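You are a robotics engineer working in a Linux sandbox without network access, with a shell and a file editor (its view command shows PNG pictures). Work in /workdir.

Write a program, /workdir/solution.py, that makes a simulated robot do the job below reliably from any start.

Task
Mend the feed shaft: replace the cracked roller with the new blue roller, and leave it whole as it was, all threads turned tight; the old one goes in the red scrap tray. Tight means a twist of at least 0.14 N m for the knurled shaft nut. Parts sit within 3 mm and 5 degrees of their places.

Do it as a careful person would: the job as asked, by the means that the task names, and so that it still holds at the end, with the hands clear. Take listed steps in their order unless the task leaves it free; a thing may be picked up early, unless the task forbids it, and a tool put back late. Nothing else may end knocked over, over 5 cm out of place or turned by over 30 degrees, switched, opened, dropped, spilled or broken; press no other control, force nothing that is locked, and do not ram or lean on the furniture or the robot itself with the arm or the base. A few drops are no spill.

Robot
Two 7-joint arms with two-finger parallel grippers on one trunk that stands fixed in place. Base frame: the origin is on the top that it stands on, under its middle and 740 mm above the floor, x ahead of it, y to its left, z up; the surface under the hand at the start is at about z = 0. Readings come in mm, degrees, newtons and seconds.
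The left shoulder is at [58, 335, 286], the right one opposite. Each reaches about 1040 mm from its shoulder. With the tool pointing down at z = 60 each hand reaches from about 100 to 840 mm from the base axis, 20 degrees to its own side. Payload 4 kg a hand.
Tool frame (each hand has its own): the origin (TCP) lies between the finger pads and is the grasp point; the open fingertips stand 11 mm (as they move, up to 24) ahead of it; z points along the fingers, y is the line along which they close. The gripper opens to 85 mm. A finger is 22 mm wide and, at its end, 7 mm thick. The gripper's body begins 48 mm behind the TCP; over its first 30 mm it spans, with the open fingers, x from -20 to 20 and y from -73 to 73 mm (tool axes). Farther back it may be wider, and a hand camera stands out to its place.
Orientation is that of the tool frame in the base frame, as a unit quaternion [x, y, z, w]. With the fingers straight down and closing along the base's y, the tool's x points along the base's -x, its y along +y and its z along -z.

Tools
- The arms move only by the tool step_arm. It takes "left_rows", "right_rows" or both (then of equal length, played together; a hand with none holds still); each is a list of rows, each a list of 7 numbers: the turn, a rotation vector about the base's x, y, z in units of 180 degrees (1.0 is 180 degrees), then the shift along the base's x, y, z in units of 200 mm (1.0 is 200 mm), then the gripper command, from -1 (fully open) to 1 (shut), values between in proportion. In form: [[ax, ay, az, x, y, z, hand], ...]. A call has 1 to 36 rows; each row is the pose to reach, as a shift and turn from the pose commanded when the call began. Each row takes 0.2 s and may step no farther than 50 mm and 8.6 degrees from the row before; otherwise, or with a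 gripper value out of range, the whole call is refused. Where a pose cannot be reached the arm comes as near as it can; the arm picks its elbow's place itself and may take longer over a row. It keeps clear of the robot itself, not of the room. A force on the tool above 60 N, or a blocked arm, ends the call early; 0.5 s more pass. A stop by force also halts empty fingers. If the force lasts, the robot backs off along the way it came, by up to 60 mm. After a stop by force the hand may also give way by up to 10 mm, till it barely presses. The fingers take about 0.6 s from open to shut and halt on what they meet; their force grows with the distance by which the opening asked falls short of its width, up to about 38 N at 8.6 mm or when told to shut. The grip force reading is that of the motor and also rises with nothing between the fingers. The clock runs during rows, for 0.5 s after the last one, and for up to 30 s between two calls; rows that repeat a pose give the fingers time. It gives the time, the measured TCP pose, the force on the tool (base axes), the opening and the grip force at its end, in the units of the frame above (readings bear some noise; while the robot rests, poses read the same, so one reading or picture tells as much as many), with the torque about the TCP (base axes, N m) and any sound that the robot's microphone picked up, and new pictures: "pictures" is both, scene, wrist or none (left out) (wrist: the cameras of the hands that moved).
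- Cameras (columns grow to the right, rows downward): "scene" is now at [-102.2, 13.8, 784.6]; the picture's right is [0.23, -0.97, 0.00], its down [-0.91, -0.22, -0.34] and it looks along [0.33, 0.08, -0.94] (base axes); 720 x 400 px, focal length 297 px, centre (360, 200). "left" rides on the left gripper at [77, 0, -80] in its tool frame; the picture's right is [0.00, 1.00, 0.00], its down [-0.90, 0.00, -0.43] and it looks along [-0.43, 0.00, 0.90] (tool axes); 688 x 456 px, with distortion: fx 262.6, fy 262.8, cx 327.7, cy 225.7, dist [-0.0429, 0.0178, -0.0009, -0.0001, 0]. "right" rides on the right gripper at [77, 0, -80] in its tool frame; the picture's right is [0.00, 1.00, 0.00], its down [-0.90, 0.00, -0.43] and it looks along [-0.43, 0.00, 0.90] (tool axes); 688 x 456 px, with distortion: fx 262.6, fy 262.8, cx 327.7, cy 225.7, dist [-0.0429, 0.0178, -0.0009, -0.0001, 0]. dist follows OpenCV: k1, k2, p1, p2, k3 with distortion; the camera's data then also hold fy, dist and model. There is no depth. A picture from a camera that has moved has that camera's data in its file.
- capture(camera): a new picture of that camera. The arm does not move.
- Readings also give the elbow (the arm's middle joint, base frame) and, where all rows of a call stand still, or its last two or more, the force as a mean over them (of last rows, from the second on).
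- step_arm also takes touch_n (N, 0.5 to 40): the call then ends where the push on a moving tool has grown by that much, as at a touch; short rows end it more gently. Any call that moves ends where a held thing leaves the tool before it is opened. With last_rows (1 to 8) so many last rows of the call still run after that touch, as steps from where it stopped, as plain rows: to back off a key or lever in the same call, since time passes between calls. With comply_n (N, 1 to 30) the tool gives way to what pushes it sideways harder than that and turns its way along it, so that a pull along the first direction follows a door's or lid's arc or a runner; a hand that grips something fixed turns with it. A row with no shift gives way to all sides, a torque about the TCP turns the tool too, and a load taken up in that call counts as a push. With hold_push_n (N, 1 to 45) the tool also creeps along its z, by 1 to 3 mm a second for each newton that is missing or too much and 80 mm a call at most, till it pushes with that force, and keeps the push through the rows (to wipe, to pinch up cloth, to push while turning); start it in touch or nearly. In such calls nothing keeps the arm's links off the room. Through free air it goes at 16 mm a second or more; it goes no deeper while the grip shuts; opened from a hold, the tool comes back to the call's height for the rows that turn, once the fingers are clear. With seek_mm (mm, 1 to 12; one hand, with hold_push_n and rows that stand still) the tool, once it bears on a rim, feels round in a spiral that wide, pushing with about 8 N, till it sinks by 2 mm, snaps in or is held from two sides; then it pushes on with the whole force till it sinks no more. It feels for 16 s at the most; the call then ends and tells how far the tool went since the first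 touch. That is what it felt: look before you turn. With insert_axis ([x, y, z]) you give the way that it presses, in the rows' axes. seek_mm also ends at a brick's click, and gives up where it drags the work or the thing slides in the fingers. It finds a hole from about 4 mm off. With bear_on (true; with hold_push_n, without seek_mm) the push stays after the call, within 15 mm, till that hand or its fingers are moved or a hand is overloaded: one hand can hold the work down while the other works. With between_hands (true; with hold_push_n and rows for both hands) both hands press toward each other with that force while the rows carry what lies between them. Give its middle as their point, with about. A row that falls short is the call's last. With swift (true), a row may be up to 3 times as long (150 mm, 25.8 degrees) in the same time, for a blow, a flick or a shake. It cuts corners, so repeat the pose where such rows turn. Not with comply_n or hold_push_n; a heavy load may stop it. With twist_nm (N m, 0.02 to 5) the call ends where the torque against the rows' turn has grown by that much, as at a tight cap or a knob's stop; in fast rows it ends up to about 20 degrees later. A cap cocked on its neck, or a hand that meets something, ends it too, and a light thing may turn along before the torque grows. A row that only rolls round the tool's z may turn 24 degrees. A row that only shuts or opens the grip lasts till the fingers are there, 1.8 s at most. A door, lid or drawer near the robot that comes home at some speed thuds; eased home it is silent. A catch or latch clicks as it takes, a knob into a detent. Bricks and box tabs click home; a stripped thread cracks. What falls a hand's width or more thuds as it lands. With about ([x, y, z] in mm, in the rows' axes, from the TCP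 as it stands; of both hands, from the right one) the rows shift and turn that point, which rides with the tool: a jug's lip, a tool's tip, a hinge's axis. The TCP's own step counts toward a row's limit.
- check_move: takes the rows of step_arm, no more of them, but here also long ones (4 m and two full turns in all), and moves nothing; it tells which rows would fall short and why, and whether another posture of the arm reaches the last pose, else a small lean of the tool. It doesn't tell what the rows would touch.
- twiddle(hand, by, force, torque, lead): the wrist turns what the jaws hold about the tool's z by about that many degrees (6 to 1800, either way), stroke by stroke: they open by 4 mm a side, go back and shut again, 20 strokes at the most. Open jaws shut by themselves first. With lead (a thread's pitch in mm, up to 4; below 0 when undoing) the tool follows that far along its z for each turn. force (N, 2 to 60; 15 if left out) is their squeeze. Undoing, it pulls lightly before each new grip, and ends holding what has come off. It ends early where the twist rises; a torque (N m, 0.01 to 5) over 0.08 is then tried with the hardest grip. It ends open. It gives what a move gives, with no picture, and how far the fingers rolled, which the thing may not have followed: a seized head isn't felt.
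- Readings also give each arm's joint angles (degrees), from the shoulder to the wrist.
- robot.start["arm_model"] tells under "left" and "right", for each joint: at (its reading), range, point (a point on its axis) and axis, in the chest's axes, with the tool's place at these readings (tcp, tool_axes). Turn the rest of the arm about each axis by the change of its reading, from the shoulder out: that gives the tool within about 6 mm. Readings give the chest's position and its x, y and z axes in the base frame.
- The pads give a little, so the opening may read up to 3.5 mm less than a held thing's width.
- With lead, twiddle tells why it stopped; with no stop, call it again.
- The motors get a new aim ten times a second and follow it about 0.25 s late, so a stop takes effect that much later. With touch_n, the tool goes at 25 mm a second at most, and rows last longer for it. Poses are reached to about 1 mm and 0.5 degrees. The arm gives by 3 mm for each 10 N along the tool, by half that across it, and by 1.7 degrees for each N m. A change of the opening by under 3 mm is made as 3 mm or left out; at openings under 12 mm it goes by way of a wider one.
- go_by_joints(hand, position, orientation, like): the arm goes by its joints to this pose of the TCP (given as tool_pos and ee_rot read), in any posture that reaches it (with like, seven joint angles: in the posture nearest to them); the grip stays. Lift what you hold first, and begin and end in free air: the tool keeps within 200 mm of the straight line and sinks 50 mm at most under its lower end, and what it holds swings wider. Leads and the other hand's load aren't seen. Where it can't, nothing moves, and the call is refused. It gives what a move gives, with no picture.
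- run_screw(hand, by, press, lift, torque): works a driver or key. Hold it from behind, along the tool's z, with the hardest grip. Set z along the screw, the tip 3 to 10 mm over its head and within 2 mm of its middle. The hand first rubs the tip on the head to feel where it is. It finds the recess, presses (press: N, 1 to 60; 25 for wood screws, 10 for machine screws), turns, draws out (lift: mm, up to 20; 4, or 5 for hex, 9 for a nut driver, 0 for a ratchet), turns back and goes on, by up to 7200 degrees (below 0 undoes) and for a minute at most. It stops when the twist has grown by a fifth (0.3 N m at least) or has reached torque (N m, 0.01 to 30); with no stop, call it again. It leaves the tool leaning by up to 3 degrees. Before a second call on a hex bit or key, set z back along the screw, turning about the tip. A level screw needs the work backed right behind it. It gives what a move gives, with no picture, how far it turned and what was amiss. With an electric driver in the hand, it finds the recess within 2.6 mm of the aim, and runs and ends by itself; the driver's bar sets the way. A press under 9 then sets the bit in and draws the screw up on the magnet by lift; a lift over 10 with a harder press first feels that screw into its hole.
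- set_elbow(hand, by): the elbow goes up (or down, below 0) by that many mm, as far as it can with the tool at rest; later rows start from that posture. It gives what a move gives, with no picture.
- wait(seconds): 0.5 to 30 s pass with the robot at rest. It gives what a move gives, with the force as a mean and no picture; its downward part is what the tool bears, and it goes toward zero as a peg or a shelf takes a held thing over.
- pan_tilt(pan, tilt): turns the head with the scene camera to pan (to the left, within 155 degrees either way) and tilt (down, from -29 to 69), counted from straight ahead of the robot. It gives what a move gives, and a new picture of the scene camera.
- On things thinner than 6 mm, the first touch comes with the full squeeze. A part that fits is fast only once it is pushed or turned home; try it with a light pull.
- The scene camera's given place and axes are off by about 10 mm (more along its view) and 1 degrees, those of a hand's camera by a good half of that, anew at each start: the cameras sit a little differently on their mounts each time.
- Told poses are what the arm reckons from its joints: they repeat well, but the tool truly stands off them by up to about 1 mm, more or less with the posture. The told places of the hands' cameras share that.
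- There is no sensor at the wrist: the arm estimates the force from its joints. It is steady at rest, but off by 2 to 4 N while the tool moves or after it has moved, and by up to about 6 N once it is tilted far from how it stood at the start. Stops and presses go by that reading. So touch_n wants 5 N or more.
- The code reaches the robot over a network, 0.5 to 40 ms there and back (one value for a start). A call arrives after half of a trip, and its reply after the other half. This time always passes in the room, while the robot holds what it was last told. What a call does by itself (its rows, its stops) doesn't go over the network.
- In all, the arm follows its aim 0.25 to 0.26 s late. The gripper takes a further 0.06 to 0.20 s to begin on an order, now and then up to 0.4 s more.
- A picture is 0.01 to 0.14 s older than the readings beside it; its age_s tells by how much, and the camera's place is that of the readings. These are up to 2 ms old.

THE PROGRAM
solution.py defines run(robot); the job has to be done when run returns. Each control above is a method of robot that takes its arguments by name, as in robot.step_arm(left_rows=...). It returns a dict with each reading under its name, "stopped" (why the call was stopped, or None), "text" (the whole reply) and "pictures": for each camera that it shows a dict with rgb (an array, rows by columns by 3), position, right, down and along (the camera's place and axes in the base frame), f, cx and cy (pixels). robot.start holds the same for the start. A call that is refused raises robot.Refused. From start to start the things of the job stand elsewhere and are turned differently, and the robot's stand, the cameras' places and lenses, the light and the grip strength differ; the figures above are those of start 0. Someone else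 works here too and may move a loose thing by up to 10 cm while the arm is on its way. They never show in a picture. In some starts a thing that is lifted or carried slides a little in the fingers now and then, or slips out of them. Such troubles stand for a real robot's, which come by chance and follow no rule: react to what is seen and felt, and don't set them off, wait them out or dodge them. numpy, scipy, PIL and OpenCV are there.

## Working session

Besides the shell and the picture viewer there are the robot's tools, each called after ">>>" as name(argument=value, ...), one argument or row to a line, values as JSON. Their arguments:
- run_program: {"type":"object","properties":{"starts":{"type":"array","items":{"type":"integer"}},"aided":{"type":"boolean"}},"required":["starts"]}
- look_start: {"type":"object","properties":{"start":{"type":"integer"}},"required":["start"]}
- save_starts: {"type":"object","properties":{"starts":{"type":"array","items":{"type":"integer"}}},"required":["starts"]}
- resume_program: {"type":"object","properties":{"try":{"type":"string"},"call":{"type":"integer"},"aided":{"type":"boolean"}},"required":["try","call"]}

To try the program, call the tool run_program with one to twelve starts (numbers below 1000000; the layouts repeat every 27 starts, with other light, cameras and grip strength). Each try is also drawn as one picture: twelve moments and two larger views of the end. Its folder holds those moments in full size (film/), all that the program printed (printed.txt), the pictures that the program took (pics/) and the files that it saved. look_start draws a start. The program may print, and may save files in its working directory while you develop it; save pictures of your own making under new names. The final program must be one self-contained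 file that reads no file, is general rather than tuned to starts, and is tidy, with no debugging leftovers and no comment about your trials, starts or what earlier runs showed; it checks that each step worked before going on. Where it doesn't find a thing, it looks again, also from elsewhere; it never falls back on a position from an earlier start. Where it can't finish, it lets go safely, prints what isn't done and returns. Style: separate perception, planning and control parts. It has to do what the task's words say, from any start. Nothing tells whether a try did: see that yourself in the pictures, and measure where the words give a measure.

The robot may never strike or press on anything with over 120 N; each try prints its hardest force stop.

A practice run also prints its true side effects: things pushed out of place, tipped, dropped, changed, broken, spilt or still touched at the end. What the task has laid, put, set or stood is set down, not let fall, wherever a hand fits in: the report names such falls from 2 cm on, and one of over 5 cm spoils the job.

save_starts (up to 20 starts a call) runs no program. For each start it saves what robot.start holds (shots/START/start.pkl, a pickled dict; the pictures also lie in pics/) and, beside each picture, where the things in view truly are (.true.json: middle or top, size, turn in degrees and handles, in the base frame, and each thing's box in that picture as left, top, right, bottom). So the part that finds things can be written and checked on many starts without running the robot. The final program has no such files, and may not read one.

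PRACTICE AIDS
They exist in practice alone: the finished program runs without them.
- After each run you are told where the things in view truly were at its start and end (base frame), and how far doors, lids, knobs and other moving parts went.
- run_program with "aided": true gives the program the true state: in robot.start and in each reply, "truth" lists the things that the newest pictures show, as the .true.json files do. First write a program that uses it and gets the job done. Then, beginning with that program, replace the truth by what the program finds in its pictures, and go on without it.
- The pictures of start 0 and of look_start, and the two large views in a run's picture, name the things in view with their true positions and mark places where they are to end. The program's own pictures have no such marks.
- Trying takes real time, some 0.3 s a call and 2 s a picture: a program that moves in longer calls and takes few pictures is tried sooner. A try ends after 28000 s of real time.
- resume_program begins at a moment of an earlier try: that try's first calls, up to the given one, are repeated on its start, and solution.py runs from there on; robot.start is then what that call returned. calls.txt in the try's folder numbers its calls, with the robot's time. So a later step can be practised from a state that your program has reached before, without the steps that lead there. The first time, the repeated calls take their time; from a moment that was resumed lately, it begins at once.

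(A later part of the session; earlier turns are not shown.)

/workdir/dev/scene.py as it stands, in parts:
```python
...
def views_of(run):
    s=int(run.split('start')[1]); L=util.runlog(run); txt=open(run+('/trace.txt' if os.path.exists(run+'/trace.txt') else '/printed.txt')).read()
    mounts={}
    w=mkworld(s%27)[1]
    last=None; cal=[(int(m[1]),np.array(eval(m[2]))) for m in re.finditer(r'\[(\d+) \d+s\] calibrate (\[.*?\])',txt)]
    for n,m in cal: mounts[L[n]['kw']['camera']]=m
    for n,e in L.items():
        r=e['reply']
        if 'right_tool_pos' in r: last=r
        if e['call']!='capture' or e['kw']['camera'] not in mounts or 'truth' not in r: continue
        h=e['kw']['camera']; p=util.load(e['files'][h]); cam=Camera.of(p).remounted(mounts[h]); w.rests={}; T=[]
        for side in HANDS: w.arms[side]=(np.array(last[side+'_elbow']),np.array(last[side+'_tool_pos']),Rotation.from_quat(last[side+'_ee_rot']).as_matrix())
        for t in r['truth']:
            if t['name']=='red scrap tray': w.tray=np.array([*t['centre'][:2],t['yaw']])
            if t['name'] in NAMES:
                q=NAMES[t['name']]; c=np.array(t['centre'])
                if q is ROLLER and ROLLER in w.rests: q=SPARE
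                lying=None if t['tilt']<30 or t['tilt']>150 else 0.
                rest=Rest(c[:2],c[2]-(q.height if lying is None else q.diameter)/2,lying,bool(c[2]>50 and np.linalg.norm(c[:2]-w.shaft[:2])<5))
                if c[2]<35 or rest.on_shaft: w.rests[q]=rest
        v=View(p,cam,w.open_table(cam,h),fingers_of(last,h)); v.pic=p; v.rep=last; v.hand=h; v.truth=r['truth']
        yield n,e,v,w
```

View /tmp/m.png

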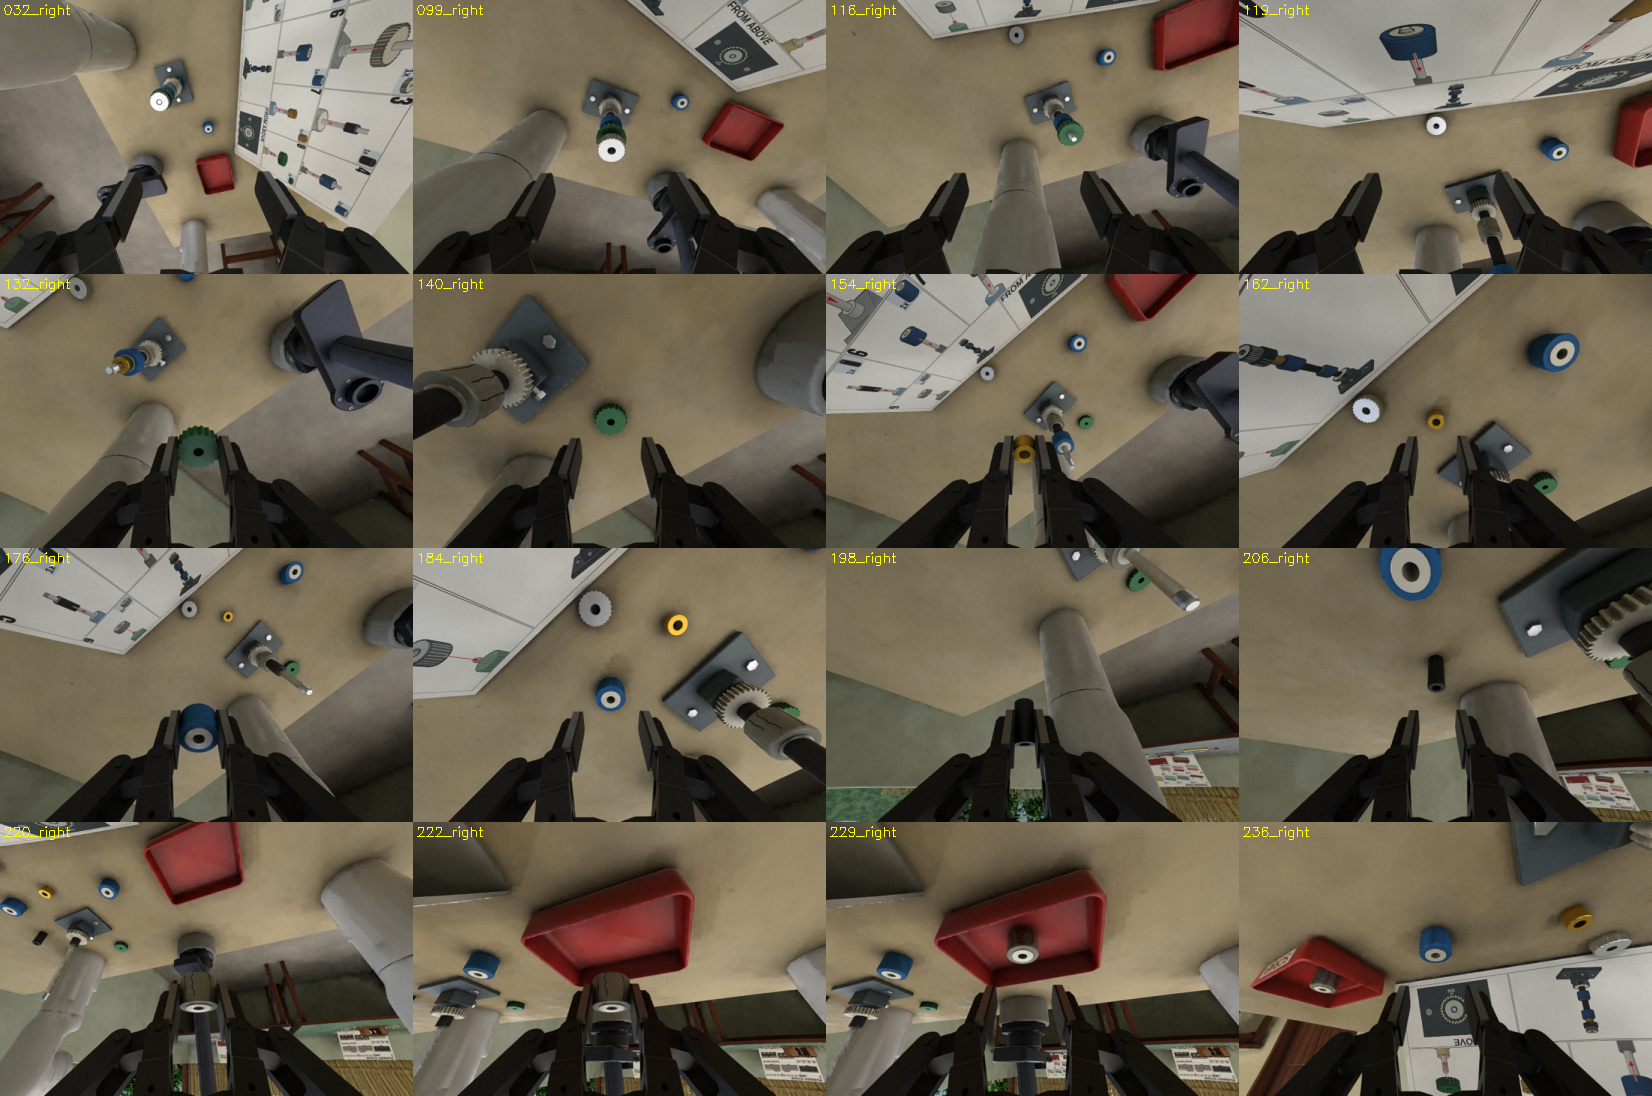

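>>> run_program(
  starts=[428,429,430,431,5017,12345,77777,104729,250001,513203,731110,999331],
)

```text
start 428: the program ran to its end; ended at 617 s after 398 calls; force stops 0; side effects: none; picture: runs/032_start428/film.png
truly, at the start (base frame, mm): drive gear middle [129.0, 173.0, 41.0], turned -95.0 degrees; blue roller middle [239.0, 171.0, 12.0], turned 94.0 degrees; blue roller middle [129.0, 173.0, 132.0], turned -95.0 degrees; belt pulley middle [129.0, 173.0, 164.0], turned -95.0 degrees; knurled shaft nut middle [129.0, 173.0, 177.0], turned -95.0 degrees; cracked roller middle [129.0, 173.0, 74.0], turned -95.0 degrees; feed scrap top [121.0, -11.0, 4.0], turned 74.0 degrees; leaflet middle [467.0, 62.0, 133.0], turned -100.0 degrees; red scrap tray middle [121.0, -11.0, 15.0], turned 74.0 degrees
truly, at the end (base frame, mm): drive gear middle [129.0, 173.0, 41.0], turned -95.0 degrees; blue roller middle [129.0, 173.0, 74.0], turned 95.0 degrees; blue roller middle [129.0, 173.0, 132.0], turned -95.0 degrees; belt pulley middle [129.0, 173.0, 164.0], turned -95.0 degrees; knurled shaft nut middle [129.0, 173.0, 177.0], turned -24.0 degrees; cracked roller middle [120.0, -12.0, 16.0], turned -95.0 degrees; feed scrap top [121.0, -11.0, 4.0], turned 74.0 degrees; red scrap tray middle [121.0, -11.0, 15.0], turned 74.0 degrees; leaflet middle [467.0, 62.0, 133.0], turned -100.0 degrees
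Trying again: the brass bush has slid in the fingers.
Done: the new roller is on the shaft, the nut is tight, and the cracked roller is in the tray.

start 429: the program ran to its end; ended at 558 s after 365 calls; force stops 0; side effects: none; picture: runs/032_start429/film.png
truly, at the start (base frame, mm): drive gear middle [121.0, 96.0, 41.0], turned -94.0 degrees; blue roller middle [222.0, 114.0, 12.0], turned -165.0 degrees; long spacer middle [121.0, 96.0, 103.0], turned -94.0 degrees; blue roller middle [121.0, 96.0, 132.0], turned -94.0 degrees; belt pulley middle [121.0, 96.0, 164.0], turned -94.0 degrees; knurled shaft nut middle [121.0, 96.0, 177.0], turned -94.0 degrees; cracked roller middle [121.0, 96.0, 74.0], turned -94.0 degrees; feed scrap top [122.0, -85.0, 4.0], turned 79.0 degrees; leaflet middle [423.0, 5.0, 133.0], turned -110.0 degrees
truly, at the end (base frame, mm): drive gear middle [121.0, 96.0, 41.0], turned -94.0 degrees; blue roller middle [121.0, 96.0, 74.0], turned -165.0 degrees; long spacer middle [121.0, 96.0, 103.0], turned 105.0 degrees; blue roller middle [121.0, 96.0, 132.0], turned -93.0 degrees; belt pulley middle [121.0, 96.0, 164.0], turned -85.0 degrees; knurled shaft nut middle [121.0, 96.0, 177.0], turned 25.0 degrees; cracked roller middle [121.0, -86.0, 16.0], turned -94.0 degrees; feed scrap top [122.0, -85.0, 4.0], turned 79.0 degrees; red scrap tray middle [122.0, -85.0, 15.0], turned 79.0 degrees; leaflet middle [423.0, 5.0, 133.0], turned -110.0 degrees
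Done: the new roller is on the shaft, the nut is tight, and the cracked roller is in the tray.

start 430: the program ran to its end; ended at 608 s after 385 calls; force stops 0; side effects: none; picture: runs/032_start430/film.png
truly, at the start (base frame, mm): drive gear middle [173.0, 168.0, 41.0], turned -91.0 degrees; blue roller middle [101.0, 245.0, 12.0], turned -20.0 degrees; blue roller middle [173.0, 168.0, 132.0], turned -91.0 degrees; belt pulley middle [173.0, 168.0, 164.0], turned -91.0 degrees; knurled shaft nut middle [173.0, 168.0, 177.0], turned -91.0 degrees; cracked roller middle [173.0, 168.0, 74.0], turned -91.0 degrees; feed scrap top [207.0, -123.0, 4.0], turned -91.0 degrees; leaflet middle [354.0, 254.0, 133.0], turned -84.0 degrees; red scrap tray middle [207.0, -123.0, 15.0], turned -91.0 degrees
truly, at the end (base frame, mm): drive gear middle [173.0, 168.0, 41.0], turned -91.0 degrees; blue roller middle [173.0, 168.0, 74.0], turned -41.0 degrees; blue roller middle [173.0, 168.0, 132.0], turned -61.0 degrees; belt pulley middle [173.0, 168.0, 164.0], turned -91.0 degrees; knurled shaft nut middle [173.0, 168.0, 177.0], turned -43.0 degrees; cracked roller middle [209.0, -121.0, 16.0], turned -61.0 degrees; feed scrap top [207.0, -123.0, 4.0], turned -91.0 degrees; leaflet middle [354.0, 254.0, 133.0], turned -84.0 degrees; red scrap tray middle [207.0, -123.0, 15.0], turned -91.0 degrees
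Done: the new roller is on the shaft, the nut is tight, and the cracked roller is in the tray.

start 431: the program ran to its end; ended at 555 s after 362 calls; force stops 0; side effects: none; picture: runs/032_start431/film.png
truly, at the start (base frame, mm): drive gear middle [145.0, 72.0, 41.0], turned -85.0 degrees; blue roller middle [116.0, -127.0, 12.0], turned -135.0 degrees; long spacer middle [145.0, 72.0, 103.0], turned -85.0 degrees; blue roller middle [145.0, 72.0, 132.0], turned -85.0 degrees; brass bush middle [145.0, 72.0, 151.0], turned -85.0 degrees; belt pulley middle [145.0, 72.0, 164.0], turned -85.0 degrees; knurled shaft nut middle [145.0, 72.0, 177.0], turned -85.0 degrees; cracked roller middle [145.0, 72.0, 74.0], turned -85.0 degrees; feed scrap top [212.0, -213.0, 4.0], turned -85.0 degrees; leaflet middle [407.0, 192.0, 133.0], turned -66.0 degrees; red scrap tray middle [212.0, -213.0, 15.0], turned -85.0 degrees
truly, at the end (base frame, mm): drive gear middle [145.0, 72.0, 41.0], turned -84.0 degrees; blue roller middle [145.0, 72.0, 74.0], turned -145.0 degrees; long spacer middle [145.0, 72.0, 103.0], turned -115.0 degrees; blue roller middle [145.0, 72.0, 132.0], turned -84.0 degrees; belt pulley middle [145.0, 72.0, 164.0], turned -55.0 degrees; knurled shaft nut middle [145.0, 72.0, 177.0], turned -6.0 degrees; cracked roller middle [213.0, -211.0, 16.0], turned -75.0 degrees; feed scrap top [212.0, -213.0, 4.0], turned -85.0 degrees; leaflet middle [407.0, 192.0, 133.0], turned -66.0 degrees; red scrap tray middle [212.0, -213.0, 15.0], turned -85.0 degrees
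Done: the new roller is on the shaft, the nut is tight, and the cracked roller is in the tray.

start 5017: the program ran to its end; ended at 639 s after 381 calls; force stops 0; side effects: none; picture: runs/032_start5017/film.png
truly, at the start (base frame, mm): drive gear middle [160.0, 100.0, 41.0], turned -90.0 degrees; blue roller middle [243.0, 54.0, 12.0], turned -89.0 degrees; long spacer middle [160.0, 100.0, 103.0], turned -90.0 degrees; blue roller middle [160.0, 100.0, 132.0], turned -90.0 degrees; belt pulley middle [160.0, 100.0, 164.0], turned -90.0 degrees; knurled shaft nut middle [160.0, 100.0, 177.0], turned -90.0 degrees; cracked roller middle [160.0, 100.0, 74.0], turned -90.0 degrees; feed scrap top [201.0, -190.0, 4.0], turned -90.0 degrees; leaflet middle [384.0, 120.0, 133.0], turned -87.0 degrees
truly, at the end (base frame, mm): drive gear middle [160.0, 100.0, 41.0], turned -90.0 degrees; blue roller middle [160.0, 100.0, 74.0], turned -69.0 degrees; long spacer middle [161.0, 100.0, 103.0], turned -81.0 degrees; blue roller middle [161.0, 99.0, 132.0], turned -70.0 degrees; belt pulley middle [161.0, 100.0, 164.0], turned -100.0 degrees; knurled shaft nut middle [160.0, 100.0, 177.0], turned -12.0 degrees; cracked roller middle [200.0, -188.0, 16.0], turned -70.0 degrees; feed scrap top [201.0, -190.0, 4.0], turned -90.0 degrees; leaflet middle [384.0, 120.0, 133.0], turned -87.0 degrees; red scrap tray middle [201.0, -190.0, 15.0], turned -90.0 degrees
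Done: the new roller is on the shaft, the nut is tight, and the cracked roller is in the tray.

start 12345: the program ran to its end; ended at 688 s after 415 calls; force stops 0; side effects: none; picture: runs/032_start12345/film.png
truly, at the start (base frame, mm): drive gear middle [118.0, 84.0, 41.0], turned -86.0 degrees; blue roller middle [172.0, -26.0, 12.0], turned 27.0 degrees; blue roller middle [118.0, 84.0, 132.0], turned -86.0 degrees; belt pulley middle [118.0, 84.0, 164.0], turned -86.0 degrees; knurled shaft nut middle [118.0, 84.0, 177.0], turned -86.0 degrees; cracked roller middle [118.0, 84.0, 74.0], turned -86.0 degrees; feed scrap top [178.0, -202.0, 4.0], turned -86.0 degrees; leaflet middle [427.0, 78.0, 133.0], turned -93.0 degrees; red scrap tray middle [178.0, -202.0, 15.0], turned -86.0 degrees
truly, at the end (base frame, mm): drive gear middle [119.0, 84.0, 41.0], turned -85.0 degrees; short spacer middle [118.0, 84.0, 54.0], turned -86.0 degrees; blue roller middle [119.0, 85.0, 74.0], turned 25.0 degrees; long spacer middle [118.0, 84.0, 103.0], turned -67.0 degrees; blue roller middle [119.0, 84.0, 132.0], turned -116.0 degrees; brass bush middle [119.0, 84.0, 151.0], turned -93.0 degrees; belt pulley middle [119.0, 85.0, 164.0], turned -106.0 degrees; knurled shaft nut middle [118.0, 84.0, 177.0], turned 12.0 degrees; cracked roller middle [177.0, -202.0, 16.0], turned -66.0 degrees; feed scrap top [178.0, -202.0, 4.0], turned -86.0 degrees; leaflet middle [427.0, 78.0, 133.0], turned -93.0 degrees; red scrap tray middle [178.0, -202.0, 15.0], turned -86.0 degrees
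Trying again: the new roller does not go onto the shaft.
Done: the new roller is on the shaft, the nut is tight, and the cracked roller is in the tray.

start 77777: the program ran to its end; ended at 575 s after 368 calls; force stops 0; side effects: none; picture: runs/032_start77777/film.png
truly, at the start (base frame, mm): drive gear middle [116.0, 100.0, 41.0], turned -90.0 degrees; blue roller middle [218.0, 83.0, 12.0], turned 21.0 degrees; blue roller middle [116.0, 100.0, 132.0], turned -90.0 degrees; belt pulley middle [116.0, 100.0, 164.0], turned -90.0 degrees; knurled shaft nut middle [116.0, 100.0, 177.0], turned -90.0 degrees; cracked roller middle [116.0, 100.0, 74.0], turned -90.0 degrees; feed scrap top [151.0, -39.0, 4.0], turned -76.0 degrees; leaflet middle [369.0, 185.0, 133.0], turned -89.0 degrees; red scrap tray middle [151.0, -39.0, 15.0], turned -76.0 degrees
truly, at the end (base frame, mm): drive gear middle [116.0, 100.0, 41.0], turned -91.0 degrees; blue roller middle [116.0, 100.0, 74.0], turned 62.0 degrees; blue roller middle [116.0, 100.0, 132.0], turned -113.0 degrees; belt pulley middle [116.0, 100.0, 164.0], turned -62.0 degrees; knurled shaft nut middle [116.0, 100.0, 177.0], turned 5.0 degrees; cracked roller middle [150.0, -40.0, 16.0], turned -90.0 degrees; feed scrap top [151.0, -39.0, 4.0], turned -76.0 degrees; red scrap tray middle [151.0, -39.0, 15.0], turned -76.0 degrees; leaflet middle [369.0, 185.0, 133.0], turned -89.0 degrees
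Done: the new roller is on the shaft, the nut is tight, and the cracked roller is in the tray.

start 104729: the program ran to its end; ended at 621 s after 393 calls; force stops 0; side effects: none; picture: runs/032_start104729/film.png
truly, at the start (base frame, mm): drive gear middle [129.0, 173.0, 41.0], turned -95.0 degrees; blue roller middle [239.0, 171.0, 12.0], turned 94.0 degrees; long spacer middle [129.0, 173.0, 103.0], turned -95.0 degrees; blue roller middle [129.0, 173.0, 132.0], turned -95.0 degrees; belt pulley middle [129.0, 173.0, 164.0], turned -95.0 degrees; knurled shaft nut middle [129.0, 173.0, 177.0], turned -95.0 degrees; cracked roller middle [129.0, 173.0, 74.0], turned -95.0 degrees; feed scrap top [121.0, -11.0, 4.0], turned 74.0 degrees; leaflet middle [467.0, 62.0, 133.0], turned -100.0 degrees; red scrap tray middle [121.0, -11.0, 15.0], turned 74.0 degrees
truly, at the end (base frame, mm): drive gear middle [129.0, 173.0, 41.0], turned -95.0 degrees; blue roller middle [129.0, 173.0, 74.0], turned 94.0 degrees; long spacer middle [129.0, 173.0, 103.0], turned -97.0 degrees; blue roller middle [129.0, 173.0, 132.0], turned -96.0 degrees; belt pulley middle [129.0, 173.0, 164.0], turned -95.0 degrees; knurled shaft nut middle [129.0, 173.0, 177.0], turned -66.0 degrees; cracked roller middle [124.0, -8.0, 16.0], turned -95.0 degrees; feed scrap top [121.0, -11.0, 4.0], turned 74.0 degrees; red scrap tray middle [121.0, -11.0, 15.0], turned 74.0 degrees; leaflet middle [467.0, 62.0, 133.0], turned -100.0 degrees
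Done: the new roller is on the shaft, the nut is tight, and the cracked roller is in the tray.

start 250001: the program ran to its end; ended at 624 s after 388 calls; force stops 0; side effects: none; picture: runs/032_start250001/film.png
truly, at the start (base frame, mm): drive gear middle [68.0, 152.0, 41.0], turned -92.0 degrees; short spacer middle [68.0, 152.0, 54.0], turned -92.0 degrees; blue roller middle [105.0, -15.0, 12.0], turned 24.0 degrees; long spacer middle [68.0, 152.0, 103.0], turned -92.0 degrees; blue roller middle [68.0, 152.0, 132.0], turned -92.0 degrees; belt pulley middle [68.0, 152.0, 164.0], turned -92.0 degrees; knurled shaft nut middle [68.0, 152.0, 177.0], turned -92.0 degrees; cracked roller middle [68.0, 152.0, 74.0], turned -92.0 degrees; feed scrap top [100.0, -139.0, 4.0], turned -92.0 degrees; leaflet middle [359.0, 31.0, 133.0], turned -110.0 degrees
truly, at the end (base frame, mm): drive gear middle [68.0, 152.0, 41.0], turned -92.0 degrees; short spacer middle [68.0, 152.0, 54.0], turned -92.0 degrees; blue roller middle [68.0, 152.0, 74.0], turned 25.0 degrees; long spacer middle [68.0, 152.0, 103.0], turned -122.0 degrees; blue roller middle [68.0, 152.0, 132.0], turned -96.0 degrees; belt pulley middle [68.0, 151.0, 164.0], turned -105.0 degrees; knurled shaft nut middle [68.0, 152.0, 177.0], turned -84.0 degrees; cracked roller middle [100.0, -141.0, 16.0], turned 49.0 degrees; feed scrap top [100.0, -139.0, 4.0], turned -92.0 degrees; leaflet middle [359.0, 31.0, 133.0], turned -110.0 degrees; red scrap tray middle [100.0, -139.0, 15.0], turned -92.0 degrees
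Done: the new roller is on the shaft, the nut is tight, and the cracked roller is in the tray.

start 513203: the program ran to its end; ended at 594 s after 417 calls; force stops 0; side effects: none; picture: runs/032_start513203/film.png
truly, at the start (base frame, mm): drive gear middle [117.0, 214.0, 41.0], turned -84.0 degrees; blue roller middle [25.0, 106.0, 12.0], turned -76.0 degrees; blue roller middle [117.0, 214.0, 132.0], turned -84.0 degrees; belt pulley middle [117.0, 214.0, 164.0], turned -84.0 degrees; knurled shaft nut middle [117.0, 214.0, 177.0], turned -84.0 degrees; cracked roller middle [117.0, 214.0, 74.0], turned -84.0 degrees; feed scrap top [186.0, -71.0, 4.0], turned -84.0 degrees; leaflet middle [386.0, 370.0, 133.0], turned -85.0 degrees; red scrap tray middle [186.0, -71.0, 15.0], turned -84.0 degrees
truly, at the end (base frame, mm): drive gear middle [117.0, 214.0, 41.0], turned -87.0 degrees; blue roller middle [117.0, 214.0, 74.0], turned -86.0 degrees; blue roller middle [117.0, 214.0, 132.0], turned -64.0 degrees; belt pulley middle [117.0, 214.0, 164.0], turned -92.0 degrees; knurled shaft nut middle [117.0, 214.0, 177.0], turned -55.0 degrees; cracked roller middle [187.0, -69.0, 16.0], turned -77.0 degrees; feed scrap top [186.0, -71.0, 4.0], turned -84.0 degrees; leaflet middle [386.0, 370.0, 133.0], turned -85.0 degrees; red scrap tray middle [186.0, -71.0, 15.0], turned -84.0 degrees
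Done: the new roller is on the shaft, the nut is tight, and the cracked roller is in the tray.

start 731110: the program ran to its end; ended at 656 s after 397 calls; force stops 0; side effects: none; picture: runs/032_start731110/film.png
truly, at the start (base frame, mm): drive gear middle [159.0, 143.0, 41.0], turned -85.0 degrees; short spacer middle [159.0, 143.0, 54.0], turned -85.0 degrees; blue roller middle [170.0, 232.0, 12.0], turned 154.0 degrees; long spacer middle [159.0, 143.0, 103.0], turned -85.0 degrees; blue roller middle [159.0, 143.0, 132.0], turned -85.0 degrees; brass bush middle [159.0, 143.0, 151.0], turned -85.0 degrees; belt pulley middle [159.0, 143.0, 164.0], turned -85.0 degrees; knurled shaft nut middle [159.0, 143.0, 177.0], turned -85.0 degrees; cracked roller middle [159.0, 143.0, 74.0], turned -85.0 degrees; feed scrap top [224.0, -142.0, 4.0], turned -85.0 degrees; leaflet middle [505.0, 61.0, 133.0], turned -85.0 degrees; red scrap tray middle [224.0, -142.0, 15.0], turned -85.0 degrees
truly, at the end (base frame, mm): drive gear middle [159.0, 144.0, 41.0], turned -86.0 degrees; short spacer middle [159.0, 144.0, 54.0], turned -86.0 degrees; blue roller middle [160.0, 144.0, 74.0], turned 152.0 degrees; long spacer middle [159.0, 143.0, 103.0], turned -87.0 degrees; blue roller middle [159.0, 143.0, 132.0], turned -133.0 degrees; brass bush middle [159.0, 143.0, 151.0], turned -94.0 degrees; belt pulley middle [160.0, 143.0, 164.0], turned -85.0 degrees; knurled shaft nut middle [159.0, 143.0, 177.0], turned 4.0 degrees; cracked roller middle [225.0, -138.0, 16.0], turned -86.0 degrees; feed scrap top [224.0, -142.0, 4.0], turned -85.0 degrees; leaflet middle [505.0, 61.0, 133.0], turned -85.0 degrees; red scrap tray middle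 [224.0, -142.0, 15.0], turned -85.0 degrees
Trying again: the upper roller is not where it was.
Done: the new roller is on the shaft, the nut is tight, and the cracked roller is in the tray.

start 999331: the program ran to its end; ended at 566 s after 363 calls; force stops 0; side effects: none; picture: runs/032_start999331/film.png
truly, at the start (base frame, mm): drive gear middle [143.0, 171.0, 41.0], turned -89.0 degrees; blue roller middle [261.0, 171.0, 12.0], turned -4.0 degrees; long spacer middle [143.0, 171.0, 103.0], turned -89.0 degrees; blue roller middle [143.0, 171.0, 132.0], turned -89.0 degrees; brass bush middle [143.0, 171.0, 151.0], turned -89.0 degrees; belt pulley middle [143.0, 171.0, 164.0], turned -89.0 degrees; knurled shaft nut middle [143.0, 171.0, 177.0], turned -89.0 degrees; cracked roller middle [143.0, 171.0, 74.0], turned -89.0 degrees; feed scrap top [191.0, -117.0, 4.0], turned -89.0 degrees; leaflet middle [454.0, 162.0, 133.0], turned -92.0 degrees; red scrap tray middle [191.0, -117.0, 15.0], turned -89.0 degrees
truly, at the end (base frame, mm): drive gear middle [143.0, 171.0, 41.0], turned -89.0 degrees; blue roller middle [143.0, 172.0, 74.0], turned 17.0 degrees; long spacer middle [143.0, 172.0, 103.0], turned -88.0 degrees; blue roller middle [143.0, 172.0, 132.0], turned -68.0 degrees; brass bush middle [143.0, 172.0, 151.0], turned -97.0 degrees; belt pulley middle [143.0, 171.0, 164.0], turned -118.0 degrees; knurled shaft nut middle [143.0, 171.0, 177.0], turned 3.0 degrees; cracked roller middle [189.0, -116.0, 16.0], turned -89.0 degrees; feed scrap top [191.0, -117.0, 4.0], turned -89.0 degrees; leaflet middle [454.0, 162.0, 133.0], turned -92.0 degrees; red scrap tray middle [191.0, -117.0, 15.0], turned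 -89.0 degrees
Done: the new roller is on the shaft, the nut is tight, and the cracked roller is in the tray.
```

```bash
cd /workdir && cmp solution.py runs/032_start428/solution.py && cmp solution.py runs/030_start324/solution.py && echo same; grep -n -i -E "truth|open\(|pickle|debug|TODO|start [0-9]" solution.py; grep -n "^import\|^from" solution.py; grep "Trying\|Leaving\|Not fin" runs/03[012]_*/printed.txt | sed 's#runs/##; s#/printed.txt##'; grep -l "^Done" runs/03[012]_*/printed.txt | wc -l
```

```text
same
12:from contextlib import contextmanager, suppress
13:from dataclasses import dataclass, replace
14:from functools import cached_property
15:from itertools import combinations, product
16:from typing import Optional
18:import cv2
19:import numpy as np
20:from scipy.optimize import least_squares
21:from scipy.spatial.transform import Rotation
030_start324:Trying again: the brass bush has slipped from the fingers.
030_start405:Trying again: the belt pulley is not where it was.
030_start406:Trying again: the new roller is not where it was.
030_start410:Trying again: the long spacer has slid in the fingers.
030_start411:Trying again: the belt pulley is not where it was.
030_start413:Trying again: the long spacer has slid in the fingers.
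030_start415:Trying again: the brass bush has slid in the fingers.
030_start415:Trying again: the belt pulley has slid in the fingers.
030_start415:Trying again: the belt pulley is not where it was.
031_start419:Trying again: the new roller is not where it was.
031_start425:Trying again: the shaft nut is not where it was.
031_start426:Trying again: the shaft nut has slipped from the fingers.
031_start426:Trying again: the shaft nut has slipped from the fingers.
031_start426:Trying again: the brass bush has slipped from the fingers.
032_start12345:Trying again: the new roller does not go onto the shaft.
032_start428:Trying again: the brass bush has slid in the fingers.
032_start731110:Trying again: the upper roller is not where it was.
36
```

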